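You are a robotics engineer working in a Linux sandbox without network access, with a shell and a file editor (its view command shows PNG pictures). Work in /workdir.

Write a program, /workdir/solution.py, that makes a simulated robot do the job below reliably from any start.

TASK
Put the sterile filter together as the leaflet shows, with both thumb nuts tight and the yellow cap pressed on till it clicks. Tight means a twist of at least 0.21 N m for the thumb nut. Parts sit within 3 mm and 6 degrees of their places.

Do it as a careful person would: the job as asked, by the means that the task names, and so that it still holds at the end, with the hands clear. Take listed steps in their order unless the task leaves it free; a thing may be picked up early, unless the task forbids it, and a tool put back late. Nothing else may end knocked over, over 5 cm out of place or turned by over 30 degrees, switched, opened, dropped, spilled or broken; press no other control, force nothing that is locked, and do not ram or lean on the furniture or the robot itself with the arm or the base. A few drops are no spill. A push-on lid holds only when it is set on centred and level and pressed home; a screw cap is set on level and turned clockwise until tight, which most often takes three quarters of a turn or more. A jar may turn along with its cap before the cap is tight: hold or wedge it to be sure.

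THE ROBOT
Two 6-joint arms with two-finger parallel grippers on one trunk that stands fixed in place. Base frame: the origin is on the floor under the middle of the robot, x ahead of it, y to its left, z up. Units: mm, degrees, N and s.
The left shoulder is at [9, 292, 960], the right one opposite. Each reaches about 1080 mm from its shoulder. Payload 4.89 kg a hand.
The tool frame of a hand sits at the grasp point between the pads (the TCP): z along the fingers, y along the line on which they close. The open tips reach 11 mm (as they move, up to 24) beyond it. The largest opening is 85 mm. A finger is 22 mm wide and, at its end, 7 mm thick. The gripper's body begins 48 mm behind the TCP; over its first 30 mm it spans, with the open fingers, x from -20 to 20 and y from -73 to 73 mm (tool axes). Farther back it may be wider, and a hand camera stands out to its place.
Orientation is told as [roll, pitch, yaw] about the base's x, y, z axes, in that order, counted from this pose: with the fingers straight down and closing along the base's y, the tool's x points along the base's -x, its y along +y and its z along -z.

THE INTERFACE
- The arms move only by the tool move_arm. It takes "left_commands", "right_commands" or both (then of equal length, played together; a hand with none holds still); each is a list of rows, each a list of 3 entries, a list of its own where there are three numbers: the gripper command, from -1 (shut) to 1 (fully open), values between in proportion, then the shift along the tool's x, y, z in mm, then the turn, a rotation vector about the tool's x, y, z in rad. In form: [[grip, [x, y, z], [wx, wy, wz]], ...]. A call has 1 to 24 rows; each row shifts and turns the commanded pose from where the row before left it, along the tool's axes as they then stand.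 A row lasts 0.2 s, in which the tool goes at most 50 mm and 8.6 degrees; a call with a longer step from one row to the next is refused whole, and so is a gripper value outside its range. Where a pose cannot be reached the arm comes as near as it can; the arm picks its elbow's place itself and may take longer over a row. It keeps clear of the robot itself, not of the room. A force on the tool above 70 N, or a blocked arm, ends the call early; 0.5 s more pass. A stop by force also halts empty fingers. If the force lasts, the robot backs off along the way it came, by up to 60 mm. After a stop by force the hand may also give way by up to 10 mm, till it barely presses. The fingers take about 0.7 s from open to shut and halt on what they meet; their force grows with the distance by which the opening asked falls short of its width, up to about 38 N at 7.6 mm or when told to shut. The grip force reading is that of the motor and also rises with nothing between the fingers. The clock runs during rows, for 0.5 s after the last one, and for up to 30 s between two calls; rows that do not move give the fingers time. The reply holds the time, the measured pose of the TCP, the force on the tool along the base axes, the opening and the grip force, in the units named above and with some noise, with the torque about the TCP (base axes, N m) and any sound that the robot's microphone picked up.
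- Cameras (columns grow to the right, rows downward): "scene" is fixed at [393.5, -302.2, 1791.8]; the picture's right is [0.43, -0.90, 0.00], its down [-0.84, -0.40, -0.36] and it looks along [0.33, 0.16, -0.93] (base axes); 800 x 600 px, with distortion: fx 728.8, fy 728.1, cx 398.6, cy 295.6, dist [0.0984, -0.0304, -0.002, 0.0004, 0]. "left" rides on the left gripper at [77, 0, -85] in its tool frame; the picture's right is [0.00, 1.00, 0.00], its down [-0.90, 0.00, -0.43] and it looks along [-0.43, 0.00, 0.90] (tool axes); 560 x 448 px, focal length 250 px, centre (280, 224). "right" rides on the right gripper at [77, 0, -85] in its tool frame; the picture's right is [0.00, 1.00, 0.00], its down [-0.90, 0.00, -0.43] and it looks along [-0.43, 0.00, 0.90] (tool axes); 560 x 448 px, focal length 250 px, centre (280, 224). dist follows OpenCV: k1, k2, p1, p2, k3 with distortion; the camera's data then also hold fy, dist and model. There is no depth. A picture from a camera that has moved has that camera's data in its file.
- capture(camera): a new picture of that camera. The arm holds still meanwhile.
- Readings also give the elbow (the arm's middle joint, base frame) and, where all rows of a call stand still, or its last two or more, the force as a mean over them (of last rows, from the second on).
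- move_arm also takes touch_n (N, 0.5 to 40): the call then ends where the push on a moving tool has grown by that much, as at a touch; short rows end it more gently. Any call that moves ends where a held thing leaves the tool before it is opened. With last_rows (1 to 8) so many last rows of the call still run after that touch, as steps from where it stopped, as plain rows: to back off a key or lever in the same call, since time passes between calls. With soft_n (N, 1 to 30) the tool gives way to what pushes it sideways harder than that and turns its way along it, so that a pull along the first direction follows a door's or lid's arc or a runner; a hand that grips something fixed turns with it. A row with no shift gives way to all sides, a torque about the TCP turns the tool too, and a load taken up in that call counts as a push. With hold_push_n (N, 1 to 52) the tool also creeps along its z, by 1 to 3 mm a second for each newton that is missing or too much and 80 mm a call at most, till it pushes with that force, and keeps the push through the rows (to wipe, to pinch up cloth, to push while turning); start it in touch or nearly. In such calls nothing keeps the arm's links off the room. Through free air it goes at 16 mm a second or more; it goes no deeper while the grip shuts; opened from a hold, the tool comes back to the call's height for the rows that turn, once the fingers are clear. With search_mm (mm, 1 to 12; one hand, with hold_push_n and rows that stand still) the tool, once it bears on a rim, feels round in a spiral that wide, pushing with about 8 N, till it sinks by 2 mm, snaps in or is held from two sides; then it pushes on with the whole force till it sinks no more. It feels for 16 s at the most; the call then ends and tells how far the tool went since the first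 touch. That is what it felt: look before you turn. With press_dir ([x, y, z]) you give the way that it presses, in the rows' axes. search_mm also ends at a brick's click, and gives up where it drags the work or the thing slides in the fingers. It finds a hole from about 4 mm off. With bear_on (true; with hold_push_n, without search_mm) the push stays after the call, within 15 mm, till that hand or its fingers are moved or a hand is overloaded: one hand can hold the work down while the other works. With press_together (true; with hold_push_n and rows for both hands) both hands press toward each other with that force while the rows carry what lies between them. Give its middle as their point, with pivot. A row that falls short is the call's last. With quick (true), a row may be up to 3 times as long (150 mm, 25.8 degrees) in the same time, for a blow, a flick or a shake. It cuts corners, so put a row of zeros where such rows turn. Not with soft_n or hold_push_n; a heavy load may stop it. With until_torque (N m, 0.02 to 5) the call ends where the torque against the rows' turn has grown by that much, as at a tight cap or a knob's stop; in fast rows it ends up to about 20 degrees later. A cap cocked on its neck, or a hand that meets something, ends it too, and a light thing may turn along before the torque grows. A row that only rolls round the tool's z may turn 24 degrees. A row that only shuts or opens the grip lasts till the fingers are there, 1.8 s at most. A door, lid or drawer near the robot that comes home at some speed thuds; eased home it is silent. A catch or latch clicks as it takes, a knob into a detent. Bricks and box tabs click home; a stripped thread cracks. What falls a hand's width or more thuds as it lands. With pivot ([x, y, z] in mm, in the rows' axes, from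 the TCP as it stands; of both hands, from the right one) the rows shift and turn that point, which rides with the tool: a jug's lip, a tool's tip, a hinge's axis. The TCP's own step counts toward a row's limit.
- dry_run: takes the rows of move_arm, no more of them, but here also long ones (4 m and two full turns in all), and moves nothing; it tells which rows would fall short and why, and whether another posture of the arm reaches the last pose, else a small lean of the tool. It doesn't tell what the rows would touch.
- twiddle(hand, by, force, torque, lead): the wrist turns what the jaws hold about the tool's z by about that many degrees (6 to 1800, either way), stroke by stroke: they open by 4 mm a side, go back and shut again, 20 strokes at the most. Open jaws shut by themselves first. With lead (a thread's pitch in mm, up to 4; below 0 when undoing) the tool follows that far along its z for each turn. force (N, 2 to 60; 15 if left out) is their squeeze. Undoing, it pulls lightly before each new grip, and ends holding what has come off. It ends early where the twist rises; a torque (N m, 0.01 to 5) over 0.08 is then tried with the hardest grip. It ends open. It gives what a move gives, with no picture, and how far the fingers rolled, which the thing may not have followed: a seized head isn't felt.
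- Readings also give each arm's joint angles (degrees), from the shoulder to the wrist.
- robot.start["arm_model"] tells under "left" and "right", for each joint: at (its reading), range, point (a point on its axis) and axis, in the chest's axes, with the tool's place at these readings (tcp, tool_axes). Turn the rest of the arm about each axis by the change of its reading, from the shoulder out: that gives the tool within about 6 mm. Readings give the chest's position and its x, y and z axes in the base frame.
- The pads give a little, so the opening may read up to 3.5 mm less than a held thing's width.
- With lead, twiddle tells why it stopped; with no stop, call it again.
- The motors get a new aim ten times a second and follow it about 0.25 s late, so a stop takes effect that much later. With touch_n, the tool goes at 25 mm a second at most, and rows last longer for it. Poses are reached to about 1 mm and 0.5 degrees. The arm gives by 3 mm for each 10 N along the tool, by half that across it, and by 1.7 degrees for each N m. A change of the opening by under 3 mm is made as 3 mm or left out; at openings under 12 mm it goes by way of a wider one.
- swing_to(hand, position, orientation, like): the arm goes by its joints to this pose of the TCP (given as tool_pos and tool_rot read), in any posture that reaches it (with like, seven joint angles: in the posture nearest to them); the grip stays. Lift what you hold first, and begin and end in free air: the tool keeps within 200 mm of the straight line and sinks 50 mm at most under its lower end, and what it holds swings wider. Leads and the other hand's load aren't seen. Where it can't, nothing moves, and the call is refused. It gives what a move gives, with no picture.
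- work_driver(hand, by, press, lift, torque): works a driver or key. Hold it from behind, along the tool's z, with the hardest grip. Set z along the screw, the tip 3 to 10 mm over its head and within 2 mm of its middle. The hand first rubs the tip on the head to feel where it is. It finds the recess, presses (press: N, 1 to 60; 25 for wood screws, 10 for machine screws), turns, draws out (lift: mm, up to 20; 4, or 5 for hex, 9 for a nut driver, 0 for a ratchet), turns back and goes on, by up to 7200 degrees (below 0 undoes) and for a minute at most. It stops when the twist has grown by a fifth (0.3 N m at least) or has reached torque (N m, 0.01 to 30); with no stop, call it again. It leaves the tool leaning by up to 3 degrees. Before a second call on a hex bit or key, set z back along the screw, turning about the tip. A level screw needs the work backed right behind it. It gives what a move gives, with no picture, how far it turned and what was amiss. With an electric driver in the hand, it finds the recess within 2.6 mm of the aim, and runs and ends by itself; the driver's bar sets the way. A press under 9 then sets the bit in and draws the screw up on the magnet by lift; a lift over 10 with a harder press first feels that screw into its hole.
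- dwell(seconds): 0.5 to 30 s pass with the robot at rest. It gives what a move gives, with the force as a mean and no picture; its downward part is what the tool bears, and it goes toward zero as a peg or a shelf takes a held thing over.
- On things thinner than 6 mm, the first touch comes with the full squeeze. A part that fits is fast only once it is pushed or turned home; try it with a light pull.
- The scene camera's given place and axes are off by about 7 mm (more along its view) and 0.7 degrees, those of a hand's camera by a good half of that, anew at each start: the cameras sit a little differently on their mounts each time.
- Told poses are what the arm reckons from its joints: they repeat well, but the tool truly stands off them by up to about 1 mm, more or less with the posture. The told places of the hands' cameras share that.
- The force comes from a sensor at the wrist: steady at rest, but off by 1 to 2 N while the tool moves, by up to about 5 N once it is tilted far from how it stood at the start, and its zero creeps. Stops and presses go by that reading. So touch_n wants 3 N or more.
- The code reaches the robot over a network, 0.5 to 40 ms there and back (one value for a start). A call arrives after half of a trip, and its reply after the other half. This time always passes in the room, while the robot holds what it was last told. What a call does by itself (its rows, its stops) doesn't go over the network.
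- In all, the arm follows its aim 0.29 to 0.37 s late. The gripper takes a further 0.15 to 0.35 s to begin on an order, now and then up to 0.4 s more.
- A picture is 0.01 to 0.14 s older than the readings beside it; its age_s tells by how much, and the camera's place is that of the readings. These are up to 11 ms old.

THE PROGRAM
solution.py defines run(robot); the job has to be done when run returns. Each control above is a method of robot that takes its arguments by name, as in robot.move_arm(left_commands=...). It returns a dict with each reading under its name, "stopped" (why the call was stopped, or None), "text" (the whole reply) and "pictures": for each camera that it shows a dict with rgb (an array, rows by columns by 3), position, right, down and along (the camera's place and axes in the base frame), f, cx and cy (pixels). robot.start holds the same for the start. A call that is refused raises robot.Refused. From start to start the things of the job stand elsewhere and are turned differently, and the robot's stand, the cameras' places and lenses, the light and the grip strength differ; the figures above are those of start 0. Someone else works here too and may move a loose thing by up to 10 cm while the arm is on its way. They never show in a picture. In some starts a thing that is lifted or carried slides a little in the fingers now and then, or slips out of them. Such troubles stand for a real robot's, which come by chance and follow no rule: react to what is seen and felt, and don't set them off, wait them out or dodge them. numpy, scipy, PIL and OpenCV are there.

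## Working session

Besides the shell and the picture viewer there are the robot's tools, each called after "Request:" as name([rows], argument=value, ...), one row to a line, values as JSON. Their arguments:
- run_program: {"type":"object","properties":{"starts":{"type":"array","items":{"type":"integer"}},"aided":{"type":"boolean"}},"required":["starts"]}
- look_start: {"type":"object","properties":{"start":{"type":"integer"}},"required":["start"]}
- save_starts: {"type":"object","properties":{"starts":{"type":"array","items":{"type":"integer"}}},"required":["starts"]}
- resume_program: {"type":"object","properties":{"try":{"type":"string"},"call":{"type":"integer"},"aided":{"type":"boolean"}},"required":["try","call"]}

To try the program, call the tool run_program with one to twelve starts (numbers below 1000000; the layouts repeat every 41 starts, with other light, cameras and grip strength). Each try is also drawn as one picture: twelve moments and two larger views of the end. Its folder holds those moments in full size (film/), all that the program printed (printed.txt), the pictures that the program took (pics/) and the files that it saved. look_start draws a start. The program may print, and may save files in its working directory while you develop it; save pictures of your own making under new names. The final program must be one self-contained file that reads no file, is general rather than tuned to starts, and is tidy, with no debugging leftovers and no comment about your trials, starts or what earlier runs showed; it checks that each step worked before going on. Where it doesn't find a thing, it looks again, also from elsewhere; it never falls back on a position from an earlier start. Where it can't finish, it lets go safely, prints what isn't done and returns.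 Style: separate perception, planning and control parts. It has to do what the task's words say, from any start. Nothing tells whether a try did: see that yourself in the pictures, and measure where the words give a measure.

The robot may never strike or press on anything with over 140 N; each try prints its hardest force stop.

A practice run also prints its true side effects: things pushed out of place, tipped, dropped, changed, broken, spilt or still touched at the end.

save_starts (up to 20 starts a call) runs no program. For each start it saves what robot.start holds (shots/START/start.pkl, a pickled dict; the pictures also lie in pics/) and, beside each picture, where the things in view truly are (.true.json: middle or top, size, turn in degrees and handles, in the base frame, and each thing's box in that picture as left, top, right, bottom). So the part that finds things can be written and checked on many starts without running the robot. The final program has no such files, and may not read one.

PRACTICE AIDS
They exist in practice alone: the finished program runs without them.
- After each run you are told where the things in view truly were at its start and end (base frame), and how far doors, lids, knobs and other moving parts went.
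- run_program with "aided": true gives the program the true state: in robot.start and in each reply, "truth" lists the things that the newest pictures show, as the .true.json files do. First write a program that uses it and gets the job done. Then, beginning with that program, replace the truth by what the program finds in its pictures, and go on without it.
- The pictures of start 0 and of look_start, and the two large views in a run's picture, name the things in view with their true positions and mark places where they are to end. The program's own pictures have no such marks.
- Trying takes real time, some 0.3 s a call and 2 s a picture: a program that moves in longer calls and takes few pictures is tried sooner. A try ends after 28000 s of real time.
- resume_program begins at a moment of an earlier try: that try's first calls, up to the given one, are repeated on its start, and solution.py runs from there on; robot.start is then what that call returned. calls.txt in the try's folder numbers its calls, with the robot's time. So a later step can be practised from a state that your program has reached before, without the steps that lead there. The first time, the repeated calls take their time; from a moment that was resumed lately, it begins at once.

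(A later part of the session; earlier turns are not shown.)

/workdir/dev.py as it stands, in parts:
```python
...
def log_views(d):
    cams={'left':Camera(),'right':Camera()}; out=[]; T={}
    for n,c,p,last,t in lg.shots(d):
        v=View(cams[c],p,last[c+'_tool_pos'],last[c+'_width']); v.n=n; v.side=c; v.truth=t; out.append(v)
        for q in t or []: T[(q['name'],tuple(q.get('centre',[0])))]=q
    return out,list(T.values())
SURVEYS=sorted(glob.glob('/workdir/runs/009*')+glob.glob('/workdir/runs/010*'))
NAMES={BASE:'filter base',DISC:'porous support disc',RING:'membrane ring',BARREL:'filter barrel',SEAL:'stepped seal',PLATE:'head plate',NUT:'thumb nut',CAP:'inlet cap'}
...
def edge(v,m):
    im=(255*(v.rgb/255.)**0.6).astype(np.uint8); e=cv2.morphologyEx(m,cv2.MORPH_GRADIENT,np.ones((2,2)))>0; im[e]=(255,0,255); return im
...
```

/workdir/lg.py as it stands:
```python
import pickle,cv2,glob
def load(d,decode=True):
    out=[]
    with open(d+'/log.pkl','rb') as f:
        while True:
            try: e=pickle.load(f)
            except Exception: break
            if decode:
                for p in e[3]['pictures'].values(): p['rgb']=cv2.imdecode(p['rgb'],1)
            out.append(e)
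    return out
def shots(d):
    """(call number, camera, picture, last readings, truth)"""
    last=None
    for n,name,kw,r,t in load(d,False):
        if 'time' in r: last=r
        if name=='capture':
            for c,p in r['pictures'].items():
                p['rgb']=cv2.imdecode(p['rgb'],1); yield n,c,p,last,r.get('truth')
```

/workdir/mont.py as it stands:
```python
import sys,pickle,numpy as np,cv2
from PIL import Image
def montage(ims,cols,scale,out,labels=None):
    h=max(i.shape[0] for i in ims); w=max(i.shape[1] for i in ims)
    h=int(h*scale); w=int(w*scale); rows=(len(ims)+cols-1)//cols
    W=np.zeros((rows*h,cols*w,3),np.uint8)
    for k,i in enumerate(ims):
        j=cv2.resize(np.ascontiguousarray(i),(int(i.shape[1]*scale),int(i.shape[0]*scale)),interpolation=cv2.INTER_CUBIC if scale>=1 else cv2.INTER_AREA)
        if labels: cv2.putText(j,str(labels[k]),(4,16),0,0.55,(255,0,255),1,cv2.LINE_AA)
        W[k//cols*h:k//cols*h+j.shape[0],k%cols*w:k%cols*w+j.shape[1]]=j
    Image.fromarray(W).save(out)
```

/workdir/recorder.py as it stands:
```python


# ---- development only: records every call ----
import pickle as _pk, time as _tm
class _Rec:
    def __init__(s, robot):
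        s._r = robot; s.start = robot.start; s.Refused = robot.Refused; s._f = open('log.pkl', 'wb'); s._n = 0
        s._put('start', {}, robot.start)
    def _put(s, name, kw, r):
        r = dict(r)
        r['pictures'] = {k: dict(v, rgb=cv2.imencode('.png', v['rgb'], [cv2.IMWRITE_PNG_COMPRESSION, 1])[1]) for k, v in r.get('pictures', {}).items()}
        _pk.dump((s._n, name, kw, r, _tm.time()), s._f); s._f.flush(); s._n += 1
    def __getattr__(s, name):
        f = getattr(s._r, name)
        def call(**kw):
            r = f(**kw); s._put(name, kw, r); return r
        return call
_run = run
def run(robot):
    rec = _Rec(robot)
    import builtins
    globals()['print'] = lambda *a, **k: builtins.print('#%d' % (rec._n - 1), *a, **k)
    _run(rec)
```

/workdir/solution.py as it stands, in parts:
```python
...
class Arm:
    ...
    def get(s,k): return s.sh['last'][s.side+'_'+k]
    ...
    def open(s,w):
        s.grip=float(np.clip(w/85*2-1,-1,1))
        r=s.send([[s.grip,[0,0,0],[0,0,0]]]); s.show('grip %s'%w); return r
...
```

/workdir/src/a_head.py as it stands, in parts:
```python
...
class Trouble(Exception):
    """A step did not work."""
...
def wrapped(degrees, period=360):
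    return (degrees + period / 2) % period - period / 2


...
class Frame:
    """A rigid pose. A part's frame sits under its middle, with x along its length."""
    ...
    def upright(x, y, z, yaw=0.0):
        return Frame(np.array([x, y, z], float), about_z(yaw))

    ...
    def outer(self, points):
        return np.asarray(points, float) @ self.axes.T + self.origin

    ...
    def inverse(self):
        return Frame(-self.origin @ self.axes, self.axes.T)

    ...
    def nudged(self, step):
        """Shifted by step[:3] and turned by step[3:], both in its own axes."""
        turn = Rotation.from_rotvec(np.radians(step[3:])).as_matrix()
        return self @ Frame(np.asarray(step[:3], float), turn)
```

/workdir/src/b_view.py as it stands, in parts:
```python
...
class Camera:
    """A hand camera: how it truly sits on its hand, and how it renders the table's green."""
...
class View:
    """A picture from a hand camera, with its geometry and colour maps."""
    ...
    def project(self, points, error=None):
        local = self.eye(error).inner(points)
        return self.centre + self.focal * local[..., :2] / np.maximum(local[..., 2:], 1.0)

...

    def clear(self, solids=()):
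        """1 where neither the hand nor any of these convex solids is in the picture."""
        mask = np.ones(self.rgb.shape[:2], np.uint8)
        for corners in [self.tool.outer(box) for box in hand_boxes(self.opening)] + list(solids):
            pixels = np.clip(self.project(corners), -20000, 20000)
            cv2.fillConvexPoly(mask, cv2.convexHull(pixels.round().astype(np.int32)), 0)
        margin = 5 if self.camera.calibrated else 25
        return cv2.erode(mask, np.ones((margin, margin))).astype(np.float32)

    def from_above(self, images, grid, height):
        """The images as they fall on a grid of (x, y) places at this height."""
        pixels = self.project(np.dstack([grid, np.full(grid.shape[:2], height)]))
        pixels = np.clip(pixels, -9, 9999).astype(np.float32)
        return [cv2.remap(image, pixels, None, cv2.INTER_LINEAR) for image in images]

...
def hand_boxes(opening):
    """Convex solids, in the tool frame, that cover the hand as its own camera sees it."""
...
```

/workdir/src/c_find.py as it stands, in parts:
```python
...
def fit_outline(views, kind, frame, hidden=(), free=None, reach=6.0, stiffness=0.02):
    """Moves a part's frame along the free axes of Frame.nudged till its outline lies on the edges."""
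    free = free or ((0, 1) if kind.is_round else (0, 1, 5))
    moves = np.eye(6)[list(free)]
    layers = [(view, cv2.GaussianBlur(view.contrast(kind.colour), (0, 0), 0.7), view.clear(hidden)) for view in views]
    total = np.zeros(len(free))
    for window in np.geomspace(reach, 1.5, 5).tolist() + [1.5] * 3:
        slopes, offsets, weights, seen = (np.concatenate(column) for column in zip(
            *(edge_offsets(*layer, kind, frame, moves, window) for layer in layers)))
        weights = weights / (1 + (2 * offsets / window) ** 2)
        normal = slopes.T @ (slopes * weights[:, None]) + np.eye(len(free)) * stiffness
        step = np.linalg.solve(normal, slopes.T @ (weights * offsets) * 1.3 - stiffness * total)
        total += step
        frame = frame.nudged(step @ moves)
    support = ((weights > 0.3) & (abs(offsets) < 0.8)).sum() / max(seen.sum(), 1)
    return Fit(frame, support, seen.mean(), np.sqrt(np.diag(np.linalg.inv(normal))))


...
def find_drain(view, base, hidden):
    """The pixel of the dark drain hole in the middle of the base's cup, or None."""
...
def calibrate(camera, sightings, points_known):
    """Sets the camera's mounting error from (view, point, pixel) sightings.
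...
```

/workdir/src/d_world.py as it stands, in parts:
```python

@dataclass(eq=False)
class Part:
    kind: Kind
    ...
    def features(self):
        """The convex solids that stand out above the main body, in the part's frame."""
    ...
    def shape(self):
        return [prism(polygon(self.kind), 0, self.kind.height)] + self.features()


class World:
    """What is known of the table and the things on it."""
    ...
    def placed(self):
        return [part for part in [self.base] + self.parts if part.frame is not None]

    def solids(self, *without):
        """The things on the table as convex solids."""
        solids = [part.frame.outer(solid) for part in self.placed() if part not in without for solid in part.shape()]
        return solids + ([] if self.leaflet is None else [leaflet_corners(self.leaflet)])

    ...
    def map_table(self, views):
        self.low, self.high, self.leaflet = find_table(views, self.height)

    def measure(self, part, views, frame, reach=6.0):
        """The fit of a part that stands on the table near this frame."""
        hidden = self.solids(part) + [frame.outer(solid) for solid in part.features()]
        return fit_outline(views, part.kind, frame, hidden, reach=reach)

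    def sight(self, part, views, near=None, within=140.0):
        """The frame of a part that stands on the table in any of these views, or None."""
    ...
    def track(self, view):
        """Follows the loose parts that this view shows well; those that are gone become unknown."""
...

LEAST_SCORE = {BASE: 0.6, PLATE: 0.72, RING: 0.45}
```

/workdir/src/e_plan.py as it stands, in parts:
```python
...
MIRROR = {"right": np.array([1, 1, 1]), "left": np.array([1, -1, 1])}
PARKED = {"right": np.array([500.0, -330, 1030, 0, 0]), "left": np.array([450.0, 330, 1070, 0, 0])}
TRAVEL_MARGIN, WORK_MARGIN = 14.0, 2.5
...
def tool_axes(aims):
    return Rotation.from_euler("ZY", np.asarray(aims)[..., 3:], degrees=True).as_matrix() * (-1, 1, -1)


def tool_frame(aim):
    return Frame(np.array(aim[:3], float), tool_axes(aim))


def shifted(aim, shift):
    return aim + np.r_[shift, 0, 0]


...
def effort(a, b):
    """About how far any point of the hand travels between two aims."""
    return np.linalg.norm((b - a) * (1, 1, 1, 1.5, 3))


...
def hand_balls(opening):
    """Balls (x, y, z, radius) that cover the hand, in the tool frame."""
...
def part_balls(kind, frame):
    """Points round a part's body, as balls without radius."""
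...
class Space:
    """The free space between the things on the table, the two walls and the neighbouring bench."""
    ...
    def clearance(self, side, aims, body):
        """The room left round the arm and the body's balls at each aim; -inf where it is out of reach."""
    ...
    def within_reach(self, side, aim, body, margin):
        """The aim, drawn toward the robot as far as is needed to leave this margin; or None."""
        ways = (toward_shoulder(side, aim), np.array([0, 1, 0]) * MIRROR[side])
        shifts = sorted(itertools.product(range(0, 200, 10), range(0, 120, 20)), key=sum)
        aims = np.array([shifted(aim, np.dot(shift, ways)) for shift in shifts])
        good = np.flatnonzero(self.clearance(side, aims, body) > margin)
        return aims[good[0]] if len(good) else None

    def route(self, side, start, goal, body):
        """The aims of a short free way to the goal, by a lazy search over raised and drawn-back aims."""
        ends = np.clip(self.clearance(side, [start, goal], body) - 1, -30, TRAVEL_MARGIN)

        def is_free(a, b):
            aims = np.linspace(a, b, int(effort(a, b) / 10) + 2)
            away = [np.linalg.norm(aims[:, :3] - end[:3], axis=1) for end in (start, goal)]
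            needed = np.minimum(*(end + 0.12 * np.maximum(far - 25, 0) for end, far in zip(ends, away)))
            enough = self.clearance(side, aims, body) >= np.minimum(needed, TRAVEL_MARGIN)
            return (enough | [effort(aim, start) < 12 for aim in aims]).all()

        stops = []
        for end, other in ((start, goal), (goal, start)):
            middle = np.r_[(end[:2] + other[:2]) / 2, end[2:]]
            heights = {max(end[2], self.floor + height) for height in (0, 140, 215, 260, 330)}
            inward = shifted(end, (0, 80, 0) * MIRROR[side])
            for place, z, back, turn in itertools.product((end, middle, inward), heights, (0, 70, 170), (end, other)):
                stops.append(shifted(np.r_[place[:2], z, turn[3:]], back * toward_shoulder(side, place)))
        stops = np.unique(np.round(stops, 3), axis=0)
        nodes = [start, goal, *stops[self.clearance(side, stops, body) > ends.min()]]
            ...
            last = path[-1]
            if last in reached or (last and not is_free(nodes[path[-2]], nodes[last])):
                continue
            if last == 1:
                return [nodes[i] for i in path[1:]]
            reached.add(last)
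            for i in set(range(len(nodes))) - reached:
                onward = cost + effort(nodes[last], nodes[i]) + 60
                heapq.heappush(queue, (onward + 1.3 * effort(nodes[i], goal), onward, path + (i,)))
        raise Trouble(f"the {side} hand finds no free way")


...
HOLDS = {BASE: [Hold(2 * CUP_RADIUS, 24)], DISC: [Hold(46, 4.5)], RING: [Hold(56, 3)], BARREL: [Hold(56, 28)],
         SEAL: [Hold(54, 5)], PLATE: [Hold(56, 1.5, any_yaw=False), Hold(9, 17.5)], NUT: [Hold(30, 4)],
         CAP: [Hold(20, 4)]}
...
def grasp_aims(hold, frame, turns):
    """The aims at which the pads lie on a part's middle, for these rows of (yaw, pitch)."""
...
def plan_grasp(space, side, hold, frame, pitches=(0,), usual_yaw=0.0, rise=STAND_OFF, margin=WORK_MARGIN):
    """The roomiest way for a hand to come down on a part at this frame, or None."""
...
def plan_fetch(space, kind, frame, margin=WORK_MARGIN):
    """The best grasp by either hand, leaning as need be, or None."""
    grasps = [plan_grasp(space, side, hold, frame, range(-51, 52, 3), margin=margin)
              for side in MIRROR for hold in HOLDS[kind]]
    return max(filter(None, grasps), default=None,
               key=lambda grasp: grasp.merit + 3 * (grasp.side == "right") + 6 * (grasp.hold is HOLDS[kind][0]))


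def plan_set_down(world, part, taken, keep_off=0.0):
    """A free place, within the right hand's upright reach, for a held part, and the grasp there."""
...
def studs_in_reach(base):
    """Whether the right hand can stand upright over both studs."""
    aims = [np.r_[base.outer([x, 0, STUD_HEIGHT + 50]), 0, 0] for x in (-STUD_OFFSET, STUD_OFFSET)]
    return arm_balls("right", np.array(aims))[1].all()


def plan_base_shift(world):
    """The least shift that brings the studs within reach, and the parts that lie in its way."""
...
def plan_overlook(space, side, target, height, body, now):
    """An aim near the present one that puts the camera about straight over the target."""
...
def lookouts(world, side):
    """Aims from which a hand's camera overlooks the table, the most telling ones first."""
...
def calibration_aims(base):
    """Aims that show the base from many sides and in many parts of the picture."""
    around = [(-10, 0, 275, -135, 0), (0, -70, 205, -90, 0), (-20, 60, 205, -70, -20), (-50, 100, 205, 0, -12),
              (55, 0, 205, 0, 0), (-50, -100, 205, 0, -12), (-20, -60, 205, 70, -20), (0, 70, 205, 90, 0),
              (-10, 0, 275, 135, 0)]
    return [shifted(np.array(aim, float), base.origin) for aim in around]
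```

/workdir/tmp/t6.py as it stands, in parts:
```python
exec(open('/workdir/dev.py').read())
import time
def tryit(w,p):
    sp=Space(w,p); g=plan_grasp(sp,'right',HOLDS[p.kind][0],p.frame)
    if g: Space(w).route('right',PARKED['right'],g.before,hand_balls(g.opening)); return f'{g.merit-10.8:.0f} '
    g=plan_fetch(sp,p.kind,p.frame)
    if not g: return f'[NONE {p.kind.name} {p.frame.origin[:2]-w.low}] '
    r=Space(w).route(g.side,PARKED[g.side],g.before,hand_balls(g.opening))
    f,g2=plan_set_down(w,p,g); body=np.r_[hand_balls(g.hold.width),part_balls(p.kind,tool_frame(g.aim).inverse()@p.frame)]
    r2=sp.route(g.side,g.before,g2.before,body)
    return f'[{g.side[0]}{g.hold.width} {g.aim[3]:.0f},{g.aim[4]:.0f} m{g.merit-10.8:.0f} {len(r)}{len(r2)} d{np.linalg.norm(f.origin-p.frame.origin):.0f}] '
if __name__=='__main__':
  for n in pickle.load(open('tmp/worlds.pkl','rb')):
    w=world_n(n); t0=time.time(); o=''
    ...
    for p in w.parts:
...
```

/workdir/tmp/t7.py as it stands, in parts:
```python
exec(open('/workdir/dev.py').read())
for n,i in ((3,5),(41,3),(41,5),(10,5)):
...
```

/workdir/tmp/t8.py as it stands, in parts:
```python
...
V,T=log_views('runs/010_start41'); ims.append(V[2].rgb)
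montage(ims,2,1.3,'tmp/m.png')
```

```bash
cd /workdir && python3 - <<'E'
s=open('src/e_plan.py').read()
s=s.replace('''    def route(self, side, start, goal, body):
        """The aims of a short free way to the goal, by a lazy search over raised and drawn-back aims."""
        ends = np.clip(self.clearance(side, [start, goal], body) - 1, -30, TRAVEL_MARGIN)
''','''    def route(self, side, start, goal, body):
        """The aims of a short way to the goal that keeps as clear of things as it can."""
        for margin in (TRAVEL_MARGIN, 6.0, 1.0):
            way = self._search(side, start, goal, body, margin)
            if way:
                return way
        raise Trouble(f"the {side} hand finds no free way")

    def _search(self, side, start, goal, body, margin):
        """A lazy best-first search over raised and drawn-back copies of the two ends."""
        ends = np.clip(self.clearance(side, [start, goal], body) - 1, -30, margin)
''')
s=s.replace("np.minimum(needed, TRAVEL_MARGIN)","np.minimum(needed, margin)")
s=s.replace('''path + (i,)))
        raise Trouble(f"the {side} hand finds no free way")''','''path + (i,)))
        return None''')
open('src/e_plan.py','w').write(s)
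E
cat > src/f_control.py <<'E'


# ======================================================================================
# Control
# ======================================================================================

MOST_ROWS = 24


class Dropped(Trouble):
    """A held part has left the fingers."""


class Bumped(Trouble):
    """The arm has met something that it did not expect."""


class Hand:
    """One arm with its gripper and camera."""

    def __init__(self, robot, side):
        self.robot, self.side = robot, side
        self.reply = robot.start
        self.camera = Camera()
        self.asked_opening = self.opening
        self.commanded = self.frame

    def reading(self, name):
        return np.array(self.reply[f"{self.side}_{name}"], float)

    @property
    def opening(self):
        return float(np.clip(self.reading("width"), 0, 85))

    @property
    def frame(self):
        axes = Rotation.from_euler("xyz", self.reading("tool_rot"), degrees=True).as_matrix() * (-1, 1, -1)
        return Frame(self.reading("tool_pos"), axes)

    def aim_of(self, frame):
        """A frame near the present one as an aim, with the yaw counted as the wrist is wound."""
        yaw, pitch, _ = Rotation.from_matrix(frame.axes * (-1, 1, -1)).as_euler("ZYX", degrees=True)
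        joints = self.reading("joint angles")
        wound = (joints[0] - joints[-1]) * MIRROR[self.side][1]
        return np.r_[frame.origin, wound + wrapped(yaw - wound), pitch]

    @property
    def aim(self):
        return self.aim_of(self.frame)

    def look(self):
        picture = self.robot.capture(camera=self.side)["pictures"][self.side]
        return View(self.camera, picture, self.reading("tool_pos"), self.opening)

    def _send(self, frames, **options):
        """Plays one row for each frame. True if the call ended at a touch or twist that was asked for."""
        rows, grip = [], self.asked_opening / 42.5 - 1
        for before, after in zip([self.commanded] + frames, frames):
            step = before.inverse() @ after
            rows.append([grip, step.origin.round(4).tolist(), Rotation.from_matrix(step.axes).as_rotvec().round(7).tolist()])
        self.reply = self.robot.move_arm(**{f"{self.side}_commands": rows}, **options)
        stopped = self.reply["stopped"]
        self.commanded = self.frame if stopped else frames[-1]
        if stopped and "asked" not in stopped and "search_mm" not in options:
            raise (Bumped if "force" in stopped or "blocked" in stopped else Dropped)(stopped)
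        return bool(stopped)

    def move(self, aim, stride=36.0, **options):
        """Goes straight to an aim, easing in and out. True if a touch or twist ended it early."""
        start = self.aim_of(self.commanded)
        length = max(effort(start, aim) / stride, np.linalg.norm((aim - start)[3:]) / 8)
        if options:
            shares = np.linspace(0, 1, int(length) + 2)[1:]
        else:
            count = int(length) + 3
            speeds = np.minimum(np.minimum(np.arange(count), np.arange(count)[::-1]) + 1, 3)
            shares = np.r_[np.cumsum(speeds) / speeds.sum(), 1]
        frames = [tool_frame(start + (aim - start) * share) for share in shares]
        for first in range(0, len(frames), MOST_ROWS):
            if self._send(frames[first:first + MOST_ROWS], **options):
                return True
        miss = self.commanded.inverse() @ self.frame
        if np.linalg.norm(miss.origin) > 8:
            self.commanded = self.frame
            raise Bumped(f"the {self.side} arm fell short of its aim")
        turn = Rotation.from_matrix(miss.axes).as_rotvec(degrees=True)
        self.commanded = self.commanded.nudged(0.6 * np.r_[miss.origin, turn])
        return False

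    def settle(self, aim, point=(0, 0, 20), tolerance=0.3):
        """Works off what friction in the joints leaves of the way, as measured at a point of the tool."""
        for _ in range(5):
            miss = self.frame.outer(point) - tool_frame(aim).outer(point)
            if np.linalg.norm(miss * (1, 1, 0.3)) < tolerance and abs(self.aim[3] - aim[3]) < tolerance:
                break
            self.move(aim)

    def grip(self, opening):
        self.asked_opening = float(np.clip(opening, 0, 85))
        self._send([self.commanded])

    def feel_round(self, push):
        """Lets a held part that rests on a rim find its way in."""
        self._send([self.commanded] * 4, hold_push_n=push, search_mm=4)
        self.commanded = self.frame

    def twiddle(self, degrees, torque):
        """Screws on what is between the fingers. True once it takes this torque."""
        self.reply = self.robot.twiddle(hand=self.side, by=degrees, lead=THREAD_PITCH, torque=torque)
        self.commanded, self.asked_opening = self.frame, self.opening
        return "torque asked" in (self.reply["stopped"] or "")
E
cat > src/g_job.py <<'E'


# ======================================================================================
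# The job
# ======================================================================================

NUT_TORQUE = 0.32
MOST_TRIES = 8


@dataclass
class Load:
    """A part in a hand."""
    part: Part
    grasp: Grasp
    frame: Frame        # in the tool frame


class Job:
    def __init__(self, robot):
        self.hands = {side: Hand(robot, side) for side in MIRROR}
        self.right, self.left = self.hands["right"], self.hands["left"]
        self.world = World()
        self.load = None

    # ---- getting about ----

    def body(self, hand):
        balls = hand_balls(hand.opening)
        if self.load and self.load.grasp.side == hand.side:
            balls = np.r_[balls, part_balls(self.load.part.kind, self.load.frame)]
        return balls

    def travel(self, hand, goal):
        for aim in Space(self.world).route(hand.side, hand.aim, goal, self.body(hand)):
            hand.move(aim, 26.0 if self.load else 38.0)

    def park(self, hand):
        if effort(hand.aim, PARKED[hand.side]) > 10:
            self.travel(hand, PARKED[hand.side])

    def use(self, side):
        """The hand of this side, with the other one out of its way."""
        self.park(self.left if side == "right" else self.right)
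        return self.hands[side]

    def look_from(self, hand, aims, margin=25):
        """A view from each of these aims, or from as near to it as there is room."""
        for aim in aims:
            aim = Space(self.world).within_reach(hand.side, aim, self.body(hand), margin)
            if aim is not None:
                self.travel(self.use(hand.side), aim)
                yield hand.look()

    # ---- finding things ----

    def survey(self):
        world, views = self.world, {}
        for hand, first in ((self.left, (600, 100, 1080, 0, -15)), (self.right, (600, -310, 1080, 0, -15))):
            hand.move(np.array([min(hand.aim[0], first[0]), *first[1:3], 0, 0], float))
            hand.move(np.array(first, float))
            views[hand] = [hand.look()]
        world.map_table(views[self.left] + views[self.right])
        self.travel(self.left, lookouts(world, "left")[0])
        views[self.left].append(self.left.look())
        views[self.right] += self.look_from(self.right, lookouts(world, "right")[:2], 40)
        world.base.frame = world.sight(world.base, views[self.right][1:]) or self.search(world.base)
        close_views = self.calibrate_right()
        world.map_table(views[self.right] + close_views)
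        for part in world.parts:
            part.frame = world.sight(part, views[self.right] + close_views[::4])
        self.calibrate_left(views[self.left])
        world.map_table(views[self.right] + close_views + views[self.left])
        for part in world.parts:
            part.frame = part.frame or world.sight(part, views[self.left]) or self.search(part)
        dbg("table", world.low, world.high, world.height, world.leaflet.outer([96, 0, 0]), world.leaflet.yaw, self.right.camera.error, self.left.camera.error)
        dbg([(p.kind.name, p.frame.origin[:2].round(1).tolist()) for p in world.placed()])

    def calibrate_right(self):
        """Finds the right camera's mounting error and the table's height from views of the base's drain."""
        world, base = self.world, self.world.base
        for _ in range(3):
            views, sightings, drain = [], [], base.frame.outer([0, 0, DRAIN_HEIGHT])
            for view in self.look_from(self.right, calibration_aims(base.frame), 28):
                views.append(view)
                frame = world.sight(base, [view], base.frame)
                if frame is not None:
                    base.frame = frame
                    pixel = find_drain(view, frame, [frame.outer(stud) for stud in base.features()[:2]])
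                    sightings += [] if pixel is None else [(view, drain, pixel)]
            if len(sightings) >= 6:
                shift, misses = calibrate(self.right.camera, sightings, points_known=False)
                dbg("calib", len(views), misses, drain + shift)
                if (misses < 0.6).sum() >= max(6, len(misses) - 2):
                    world.height += shift[2]
                    near = Frame(drain + shift - DRAIN_HEIGHT * UP, base.frame.axes)
                    base.frame = world.measure(base, views, near).frame
                    return views
            base.frame = self.search(base)
        raise Trouble("the camera could not be calibrated")

    def calibrate_left(self, views):
        """Finds the left camera's mounting error from things that the right one has measured."""
        sightings = []
        for view, part in itertools.product(views, self.world.placed()):
            seen, top = self.world.sight(part, [view], part.frame, within=28), part.kind.height * UP
            if seen is not None:
                sightings.append((view, part.frame.origin + top, view.project(seen.origin + top)))
        dbg("left", calibrate(self.left.camera, sightings, points_known=True))

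    def search(self, part):
        """Looks for a part from all over the table."""
        for hand in (self.right, self.left):
            for view in self.look_from(hand, lookouts(self.world, hand.side)):
                frame = self.world.sight(part, [view])
                if frame is not None:
                    return frame
        raise Trouble(f"the {part.kind.name} is not to be found")

    def locate_filter(self):
        """Measures from above where the base stands now, by the head plate once that covers it."""
        world, hand = self.world, self.use("right")
        for _ in range(4):
            height = world.height + (235 if world.plate.fitted else 200) + (self.load.frame.origin[2] - 25 if self.load else 0)
            self.travel(hand, plan_overlook(Space(world), "right", world.base.frame.origin, height, self.body(hand), hand.aim))
            view = hand.look()
            held = [(view.tool @ self.load.frame).outer(solid) for solid in self.load.part.shape()] if self.load else []
            if world.follow_filter(view, held):
                return view
            world.move_filter(world.sight(world.base, [view], world.base.frame) or self.search(world.base))
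        raise Trouble("the base could not be measured")

    # ---- handling parts ----

    def take(self, part, plan):
        """Grips a part as the plan says, planning anew while it is seen elsewhere. None if there is no plan."""
        world = self.world
        for _ in range(MOST_TRIES):
            part.frame = part.frame or self.search(part)
            grasp = plan(Space(world, part), part)
            if grasp is None:
                return None
            hand = self.use(grasp.side)
            hand.grip(grasp.opening)
            self.travel(hand, grasp.before)
            view, expected = hand.look(), part.frame
            part.frame = world.sight(part, [view], expected)
            dbg("take", part.kind.name, grasp.side, grasp.aim, grasp.opening, expected.origin[:2], part.frame and part.frame.origin[:2])
            world.track(view)
            if part.frame is None or np.linalg.norm(part.frame.origin - expected.origin) > 3:
                continue
            turned = 0 if grasp.hold.any_yaw else wrapped(part.frame.yaw - grasp.aim[3], 180)
            if abs(turned) > 3:
                continue
            change = grasp_aims(grasp.hold, part.frame, grasp.aim[3:] + (turned, 0))[0] - grasp.aim
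            grasp.aim, grasp.before = grasp.aim + change, grasp.before + change
            if not hand.move(grasp.aim, 5.0, touch_n=7):
                hand.settle(grasp.aim, tolerance=0.6)
                frame = hand.frame.inverse() @ part.frame
                hand.grip(grasp.hold.width - 9)
                dbg("gripped", hand.opening, hand.reading("grasp_force"), frame.origin)
                if -3.5 < hand.opening - grasp.hold.width < 1.5:
                    frame.origin[1] = 0
                    self.load, part.frame = Load(part, grasp, frame), None
                    return grasp
                hand.grip(grasp.opening)
            hand.move(grasp.before)
        raise Trouble(f"the {part.kind.name} could not be gripped")

    def let_go(self, opening, away):
        """Opens the fingers where the load stands and backs off to an aim."""
        hand, part = self.hands[self.load.grasp.side], self.load.part
        frame = hand.frame @ self.load.frame
        hand.grip(opening)
        self.load, part.frame = None, Frame.upright(*frame.origin[:2], self.world.height, frame.yaw)
        hand.move(away, 20.0)

    def set_down(self, keep_off=0.0):
        """Puts the load on a free place where the right hand can take it upright."""
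        hand = self.hands[self.load.grasp.side]
        _, there = plan_set_down(self.world, self.load.part, self.load.grasp, keep_off)
        self.travel(hand, there.before)
        hand.move(shifted(there.aim, 8 * UP), 5.0, touch_n=5) or hand.move(shifted(there.aim, -4 * UP), 1.5, touch_n=4)
        self.let_go(there.opening, there.before)

    def fetch(self, part, keep_off=0.0):
        grasp = self.take(part, lambda space, part: plan_fetch(space, part.kind, part.frame) or plan_fetch(space, part.kind, part.frame, -1))
        if grasp is None:
            raise Trouble(f"the {part.kind.name} is out of reach")
        self.hands[grasp.side].move(grasp.before, 20.0)
        self.set_down(keep_off)

    def pick_up(self, part):
        """Lifts a part upright with the right hand, fetching it nearer first if need be."""
        for _ in range(3):
            grasp = self.take(part, lambda space, part: plan_grasp(space, "right", HOLDS[part.kind][0], part.frame))
            if grasp is not None:
                self.check_load(self.right.look())
                self.right.move(grasp.before, 20.0)
                self.check_load(self.right.look())
                return
            self.fetch(part)
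        raise Trouble(f"the {part.kind.name} could not be brought within reach")

    def check_load(self, view):
        load = self.load
        start = view.tool @ Frame(load.frame.origin, np.diag([-1.0, 1, -1]))
        fit = fit_outline([view], load.part.kind, start, free=(0, 1, 2) + (() if load.part.kind.is_round else (4, 5)), reach=8)
        now = view.tool.inverse() @ fit.frame
        dbg("load", load.part.kind.name, now.origin - load.frame.origin, now.axes[:, 0] * 57.3, "%.2f %.2f" % (fit.support, fit.visible))

    def draw_base_near(self):
        """Slides the base toward the robot until the right hand can stand over both studs."""
        world = self.world
        for _ in range(MOST_TRIES):
            if studs_in_reach(world.base.frame):
                return
            shift, blockers = plan_base_shift(world)
            if blockers:
                self.fetch(blockers[0], keep_off=np.linalg.norm(shift) + 35)
                continue
            grasp = self.take(world.base, lambda space, base: plan_grasp(space, "right", HOLDS[BASE][0], base.frame, range(-30, 31, 3), rise=150))
            if grasp is None:
                break
            self.right.move(shifted(grasp.aim, shift), 4.0, touch_n=25)
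            self.let_go(grasp.opening, self.right.aim + grasp.before - grasp.aim)
            self.locate_filter()
        raise Trouble("the base cannot be brought within reach")

    # ---- fitting parts ----

    def seat_load(self):
        """Lowers the load into its seat and returns the grasp there."""
        world, hand, load = self.world, self.right, self.load
        kind = load.part.kind
        rest = RESTS.get(kind, kind.seat)
        for attempt in range(3):
            self.check_load(self.locate_filter())
            seat = world.seat(load.part).nudged([0, 0, rest - kind.seat, 0, 0, 0])
            there = plan_grasp(Space(world), "right", load.grasp.hold, seat, usual_yaw=hand.aim[3], rise=max(40, 170 - rest), margin=0.5)
            if there is None:
                raise Trouble(f"there is no room to fit the {kind.name}")
            there.aim[:3] = seat.origin - tool_axes(there.aim) @ load.frame.origin
            above = shifted(there.aim, (LEAD_IN[kind] + 5) * UP)
            self.travel(hand, there.before)
            hand.move(above, 20.0)
            self.check_load(hand.look())
            hand.settle(above, load.frame.origin)
            touched = hand.move(shifted(there.aim, -4 * UP), 1.2, touch_n=5)
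            proud = hand.aim[2] - there.aim[2]
            dbg("seat", kind.name, there.aim, hand.frame.outer(load.frame.origin) - seat.origin, touched, hand.reading("force"))
            if proud > 1.5 and attempt:
                hand.feel_round(8)
                proud = hand.aim[2] - there.aim[2]
                dbg("felt", hand.frame.outer(load.frame.origin) - seat.origin, hand.reply["stopped"])
            if touched and proud < 1.5:
                return there
            hand.move(there.before, 20.0)
        raise Trouble(f"the {kind.name} does not go into its seat")

    def fit(self, part):
        world, hand = self.world, self.right
        self.pick_up(part)
        there = self.seat_load()
        if part.kind is NUT:
            for turn in (1800, 900):
                tight = hand.twiddle(turn, NUT_TORQUE)
                dbg("twiddle", hand.reply["stopped"], hand.reply.get("fingers rolled"), hand.aim)
                if tight:
                    break
            there.before[3] = hand.aim[3]
        if part.kind is CAP:
            hand.move(shifted(hand.aim, -10 * UP), 0.5, touch_n=14)
            dbg("press", hand.aim - there.aim, hand.reading("force"), hand.reply.get("heard"))
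        self.let_go(there.opening, there.before)
        part.frame, part.fitted = world.seat(part), True
        fit = fit_outline([hand.look()], part.kind, part.frame)
        dbg("verify", part.kind.name, fit.frame.origin - part.frame.origin, "%.2f %.2f" % (fit.support, fit.visible))

    def assemble(self):
        self.survey()
        self.draw_base_near()
        for part in self.world.parts:
            for _ in range(3):
                try:
                    self.fit(part)
                    break
                except Dropped as trouble:
                    dbg("DROPPED", trouble)
                    hand = self.hands[self.load.grasp.side]
                    hand.look()
                    self.load = None
                    hand.grip(85)
        self.park(self.right)


RESTS = {NUT: THREAD_START, CAP: 141.0}
LEAD_IN = {DISC: 3, RING: 6, BARREL: 5, SEAL: 3, PLATE: 24, NUT: 7, CAP: 10}


def run(robot):
    job = Job(robot)
    try:
        job.assemble()
    except Trouble as trouble:
        print("Not done:", trouble)
E
python3 - <<'E'
s=open('/workdir/src/d_world.py').read()
s=s.replace('''

LEAST_SCORE = {BASE: 0.6, PLATE: 0.72, RING: 0.45}
''','''
    def follow_filter(self, view, hidden):
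        """Corrects the filter's place from a view from above. False if it is not about where it was."""
        mark = self.plate if self.plate.fitted else self.base
        hidden = hidden + self.solids(mark) + [mark.frame.outer(solid) for solid in mark.features()]
        fit = fit_outline([view], mark.kind, mark.frame, hidden, stiffness=0.5)
        dbg("filter", fit.frame.origin[:2], "%.2f %.2f %.2f" % (fit.frame.yaw, fit.support, fit.visible), fit.doubt)
        if fit.support < 0.7 or fit.doubt.max() > 0.7:
            return False
        self.move_filter(Frame.upright(*fit.frame.origin[:2], self.height, fit.frame.yaw))
        return True

    def move_filter(self, frame):
        yaw = self.base.frame.yaw
        self.base.frame = Frame.upright(*frame.origin, yaw + wrapped(frame.yaw - yaw, 180))
        for part in self.parts:
            if part.fitted:
                part.frame = self.seat(part)
''')
s=s.replace('''@dataclass(eq=False)
class Part''','''LEAST_SCORE = {BASE: 0.6, PLATE: 0.72, RING: 0.45}


@dataclass(eq=False)
class Part''')
open('/workdir/src/d_world.py','w').write(s)
s=open('/workdir/recorder.py').read()
s=s[:s.index("_run = run")]+'''_run = run
def run(robot):
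    rec = _Rec(robot)
    import builtins, traceback
    np.set_printoptions(precision=2, suppress=True, linewidth=250)
    f = open('dbg.txt', 'w')
    def dbg(*a):
        builtins.print('#%d' % (rec._n - 1), *a, file=f, flush=True)
    def both(*a):
        dbg(*a); builtins.print('#%d' % (rec._n - 1), *a)
    globals()['dbg'] = dbg; globals()['print'] = both
    look = Hand.look; st = open('state.pkl', 'wb'); init = Job.__init__; jobs = []
    def init2(s, r): init(s, r); jobs.append(s)
    def look2(h):
        v = look(h); w = jobs[0].world; ld = jobs[0].load; fr = lambda f: f and (f.origin.copy(), f.axes.copy())
        _pk.dump(dict(n=rec._n - 1, side=h.side, err=h.camera.error, cal=h.camera.calibrated, hue=h.camera.table_hue, tcp=v.tool.origin, w=v.opening, height=w.height, low=w.low, high=w.high, leaflet=fr(w.leaflet),
                      parts=[(fr(p.frame), p.fitted) for p in [w.base] + w.parts], load=ld and (([w.base] + w.parts).index(ld.part), fr(ld.frame))), st); st.flush()
        return v
    Hand.look = look2; Job.__init__ = init2
    try: _run(rec)
    except Exception: dbg(traceback.format_exc()); raise
'''
open('/workdir/recorder.py','w').write(s)
E
cat > /workdir/build.sh <<'E'
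#!/bin/sh
cd /workdir; cat src/*.py recorder.py > solution.py; python3 -m py_compile solution.py && wc -l solution.py
E
chmod +x /workdir/build.sh; /workdir/build.sh; cd /workdir; python3 tmp/t6.py | grep "way\|NONE"; df -h /workdir | tail -1; du -sh runs
```

```text
1348 solution.py
3 18 18 [r56 10,-3 m17 22 d52] 18 16 [NONE thumb nut [361. 125.]] [r30 30,9 m15 21 d51] 18  3.6
/dev/vda        252G  1.9G   80G   3% /
344M	runs
```

Request:
run_program(starts=[43,60,0,13], aided=true)

```text
start 43: the program ran to its end; ended at 66 s after 30 calls; force stops 0; side effects: none; picture: runs/012_start43/film.png
truly, at the start (base frame, mm): filter base middle [872.0, -210.0, 813.0], turned -90.0 degrees; porous support disc middle [757.0, -225.0, 747.0], turned -133.0 degrees; membrane ring middle [754.0, -106.0, 747.0], turned -41.0 degrees; filter barrel middle [803.0, 85.0, 767.0], turned 101.0 degrees; stepped seal middle [876.0, -422.0, 747.0], turned -30.0 degrees; head plate middle [759.0, -474.0, 754.0], turned 60.0 degrees; thumb nut middle [877.0, -339.0, 748.0], turned 179.0 degrees; thumb nut middle [706.0, -351.0, 748.0], turned 73.0 degrees; inlet cap middle [775.0, -334.0, 749.0], turned 20.0 degrees; track shoe middle [545.0, 301.0, 768.0], turned -95.0 degrees; retaining cap middle [440.0, 295.0, 747.0], turned 90.0 degrees
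truly, at the end (base frame, mm): filter base middle [872.0, -210.0, 813.0], turned -90.0 degrees; porous support disc middle [757.0, -225.0, 747.0], turned -133.0 degrees; membrane ring middle [754.0, -106.0, 747.0], turned -41.0 degrees; filter barrel middle [803.0, 85.0, 767.0], turned 101.0 degrees; stepped seal middle [876.0, -422.0, 747.0], turned -30.0 degrees; head plate middle [759.0, -474.0, 754.0], turned 60.0 degrees; thumb nut middle [877.0, -339.0, 748.0], turned 179.0 degrees; thumb nut middle [706.0, -351.0, 748.0], turned 73.0 degrees; inlet cap middle [775.0, -334.0, 749.0], turned 20.0 degrees; filter leaflet middle [1039.0, -231.0, 873.0], turned -90.0 degrees
#30 Not done: the base is not to be found

start 60: the program ran to its end; ended at 64 s after 30 calls; force stops 0; side effects: none; picture: runs/012_start60/film.png
truly, at the start (base frame, mm): filter base middle [766.0, -181.0, 813.0], turned -82.0 degrees; porous support disc middle [727.0, -321.0, 747.0], turned 5.0 degrees; membrane ring middle [679.0, 1.0, 747.0], turned 60.0 degrees; filter barrel middle [774.0, 7.0, 767.0], turned -32.0 degrees; stepped seal middle [763.0, -435.0, 747.0], turned -115.0 degrees; head plate middle [627.0, -260.0, 754.0], turned 76.0 degrees; thumb nut middle [667.0, -449.0, 748.0], turned 138.0 degrees; thumb nut middle [660.0, -579.0, 748.0], turned -2.0 degrees; inlet cap middle [657.0, -380.0, 749.0], turned 55.0 degrees; track shoe middle [445.0, 301.0, 768.0], turned -95.0 degrees
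truly, at the end (base frame, mm): filter base middle [766.0, -181.0, 813.0], turned -82.0 degrees; porous support disc middle [727.0, -321.0, 747.0], turned 5.0 degrees; membrane ring middle [679.0, 1.0, 747.0], turned 60.0 degrees; filter barrel middle [774.0, 7.0, 767.0], turned -32.0 degrees; stepped seal middle [763.0, -435.0, 747.0], turned -115.0 degrees; head plate middle [627.0, -260.0, 754.0], turned 76.0 degrees; thumb nut middle [667.0, -449.0, 748.0], turned 138.0 degrees; thumb nut middle [660.0, -579.0, 748.0], turned -2.0 degrees; inlet cap middle [657.0, -380.0, 749.0], turned 55.0 degrees; filter leaflet middle [944.0, -217.0, 873.0], turned -90.0 degrees
#30 Not done: the base is not to be found

start 0: the program ran to its end; ended at 220 s after 107 calls; force stops 0; side effects: none; picture: runs/012_start0/film.png
truly, at the start (base frame, mm): filter base middle [750.0, -195.0, 813.0], turned -95.0 degrees; porous support disc middle [777.0, 37.0, 747.0], turned -62.0 degrees; membrane ring middle [631.0, 67.0, 747.0], turned -129.0 degrees; filter barrel middle [761.0, 167.0, 767.0], turned 11.0 degrees; stepped seal middle [944.0, -441.0, 747.0], turned -161.0 degrees; head plate middle [614.0, -141.0, 754.0], turned -89.0 degrees; thumb nut middle [696.0, -427.0, 748.0], turned 40.0 degrees; thumb nut middle [716.0, -349.0, 748.0], turned 166.0 degrees; inlet cap middle [796.0, -432.0, 749.0], turned 143.0 degrees; track shoe middle [445.0, 351.0, 768.0], turned -95.0 degrees; filter leaflet middle [939.0, -160.0, 873.0], turned -90.0 degrees
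truly, at the end (base frame, mm): filter base middle [750.0, -195.0, 813.0], turned -95.0 degrees; porous support disc middle [777.0, 37.0, 747.0], turned -62.0 degrees; membrane ring middle [631.0, 67.0, 747.0], turned -129.0 degrees; filter barrel middle [761.0, 167.0, 767.0], turned 11.0 degrees; stepped seal middle [944.0, -441.0, 747.0], turned -161.0 degrees; head plate middle [614.0, -141.0, 754.0], turned -89.0 degrees; thumb nut middle [696.0, -427.0, 748.0], turned 40.0 degrees; thumb nut middle [716.0, -349.0, 748.0], turned 166.0 degrees; inlet cap middle [796.0, -432.0, 749.0], turned 143.0 degrees; filter leaflet middle [939.0, -160.0, 873.0], turned -90.0 degrees; track shoe middle [445.0, 351.0, 768.0], turned -95.0 degrees; track shoe middle [444.0, 429.0, 768.0], turned -86.0 degrees; retaining cap middle [340.0, 345.0, 747.0], turned 90.0 degrees; pump leaflet middle [668.0, 560.0, 873.0], turned -90.0 degrees
#107 Not done: the camera could not be calibrated

start 13: the program ran to its end; ended at 66 s after 30 calls; force stops 0; side effects: none; picture: runs/012_start13/film.png
truly, at the start (base frame, mm): filter base middle [778.0, -207.0, 813.0], turned -93.0 degrees; porous support disc middle [703.0, 77.0, 747.0], turned 37.0 degrees; membrane ring middle [906.0, 87.0, 747.0], turned 133.0 degrees; filter barrel middle [721.0, -20.0, 767.0], turned 26.0 degrees; stepped seal middle [678.0, -477.0, 747.0], turned 44.0 degrees; head plate middle [670.0, -217.0, 754.0], turned -92.0 degrees; thumb nut middle [725.0, -346.0, 748.0], turned -51.0 degrees; thumb nut middle [773.0, -461.0, 748.0], turned 100.0 degrees; inlet cap middle [807.0, -383.0, 749.0], turned 126.0 degrees; track shoe middle [495.0, 301.0, 768.0], turned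 -95.0 degrees; retaining cap middle [390.0, 295.0, 747.0], turned 90.0 degrees; track shoe middle [494.0, 379.0, 768.0], turned -86.0 degrees; star nut middle [410.0, 365.0, 748.0], turned 90.0 degrees
truly, at the end (base frame, mm): filter base middle [778.0, -207.0, 813.0], turned -93.0 degrees; porous support disc middle [703.0, 77.0, 747.0], turned 37.0 degrees; membrane ring middle [906.0, 87.0, 747.0], turned 133.0 degrees; filter barrel middle [721.0, -20.0, 767.0], turned 26.0 degrees; stepped seal middle [678.0, -477.0, 747.0], turned 44.0 degrees; head plate middle [670.0, -217.0, 754.0], turned -92.0 degrees; thumb nut middle [725.0, -346.0, 748.0], turned -51.0 degrees; thumb nut middle [773.0, -461.0, 748.0], turned 100.0 degrees; inlet cap middle [807.0, -383.0, 749.0], turned 126.0 degrees; filter leaflet middle [956.0, -244.0, 873.0], turned -87.0 degrees
#30 Not done: the base is not to be found
```

```bash
cd /workdir && cat >> dev.py <<'E'
dbg=print
class Run:
    def __init__(s,d):
        s.d=d if '/' in d else sorted(glob.glob(f'/workdir/runs/*{d}'))[-1]; s.log=lg.load(s.d,False); s.st={}
        with open(s.d+'/state.pkl','rb') as f:
            while True:
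                try: e=pickle.load(f); s.st[e['n']]=e
                except Exception: break
        s.ns=sorted(s.st)
    def view(s,n,final=False):
        e=s.st[n]; c=Camera(); ee=[q for q in s.st.values() if q['side']==e['side']][-1] if final else e
        c.error,c.calibrated,c.table_hue=ee['err'],ee['cal'],e['hue']; p=dict(s.log[n][3]['pictures'][e['side']]); p['rgb']=cv2.imdecode(p['rgb'],1)
        return View(c,p,e['tcp'],e['w'])
    def world(s,n):
        e=s.st[n]; w=World(); F=lambda f:f and Frame(*f); w.height,w.low,w.high,w.leaflet=e['height'],e['low'],e['high'],F(e['leaflet'])
        for p,(f,fit) in zip([w.base]+w.parts,e['parts']): p.frame,p.fitted=F(f),fit
        w.load=e['load'] and (([w.base]+w.parts)[e['load'][0]],F(e['load'][1])); return w
    def truth(s,n,kind): return [q for q in s.log[n][3].get('truth') or [] if q['name']==NAMES[kind]]
def gam(v): return (255*(v.rgb/255.)**.7).astype(np.uint8)
E
python3 - <<'E'
s=open('/workdir/src/b_view.py').read()
a=s.index("    def clear(self"); b=s.index("    def from_above")
s=s[:a]+'''    def clear(self, solids=()):
        """1 where neither the hand nor any of these convex solids is in the picture."""
        hand = [self.tool.outer(box) for box in hand_boxes(self.opening)]
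        return self._outside(hand, 2 if self.camera.calibrated else 12) * self._outside(solids, 2)

    def _outside(self, solids, margin):
        mask = np.ones(self.rgb.shape[:2], np.uint8)
        for corners in solids:
            pixels = np.clip(self.project(corners), -20000, 20000)
            cv2.fillConvexPoly(mask, cv2.convexHull(pixels.round().astype(np.int32)), 0)
        return np.float32(cv2.erode(mask, np.ones((3, 3)), iterations=margin))

'''+s[b:]
open('/workdir/src/b_view.py','w').write(s)
s=open('/workdir/src/c_find.py').read()
s=s.replace("""    for window in np.geomspace(reach, 1.5, 5).tolist() + [1.5] * 3:""","""    finest = 1.5 if views[0].camera.calibrated else 4.0
    for window in np.geomspace(reach, finest, 5).tolist() + [finest] * 3:""")
s=s.replace("(abs(offsets) < 0.8)","(abs(offsets) < 0.6 * finest)")
open('/workdir/src/c_find.py','w').write(s)
E
cat > tmp/t10.py <<'E'
exec(open('/workdir/dev.py').read())
R=Run('012_start0'); ims=[]
print(open(R.d+'/dbg.txt').read())
S=[]
for n in R.ns[3:14]:
    v=R.view(n); w=R.world(R.ns[5]); b=w.base; f=w.sight(b,[v],b.frame); fit=f and w.measure(b,[v],f); px=f and find_drain(v,f,[f.outer(s) for s in b.features()[:2]])
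    print(n,v.tool.origin,f and f.origin,fit and (fit.support,fit.visible),px); ims.append(edge(v,v.clear(w.solids(b)+[b.frame.outer(s) for s in b.features()[:2]])))
    if px is not None and n>R.ns[4]: S.append((v,b.frame.outer([0,0,40]),px))
cam=Camera(); print(calibrate(cam,S,False),S[0][1],cam.error)
montage(ims[2:],5,0.6,'tmp/m.png')
for d in SURVEYS:
    V,T=log_views(d); w=World(); w.map_table(V[:2]); o=''
    for v in V[3:]:
        f=w.sight(w.base,[v]); fit=f and w.measure(w.base,[v],f); o+=' none' if not f else ' %.2f/%.2f'%(fit.support,fit.visible)
    print(d[-3:],o,end=';')
E
python3 tmp/t10.py
```

```text
#107 Not done: the camera could not be calibrated

11 [ 700.  -335.  1044.5] [ 751.35 -195.88  740.  ] (np.float64(1.0), np.float64(0.7076923076923077)) [378.86 176.01]Traceback (most recent call last):
  File "/workdir/tmp/t10.py", line 7, in <module>
    print(n,v.tool.origin,f and f.origin,fit and (fit.support,fit.visible),px); ims.append(edge(v,v.clear(w.solids(b)+[b.frame.outer(s) for s in b.features()[:2]])))
                                                                                                                       ^^^^^^^^^^^^^
AttributeError: 'NoneType' object has no attribute 'outer'
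```

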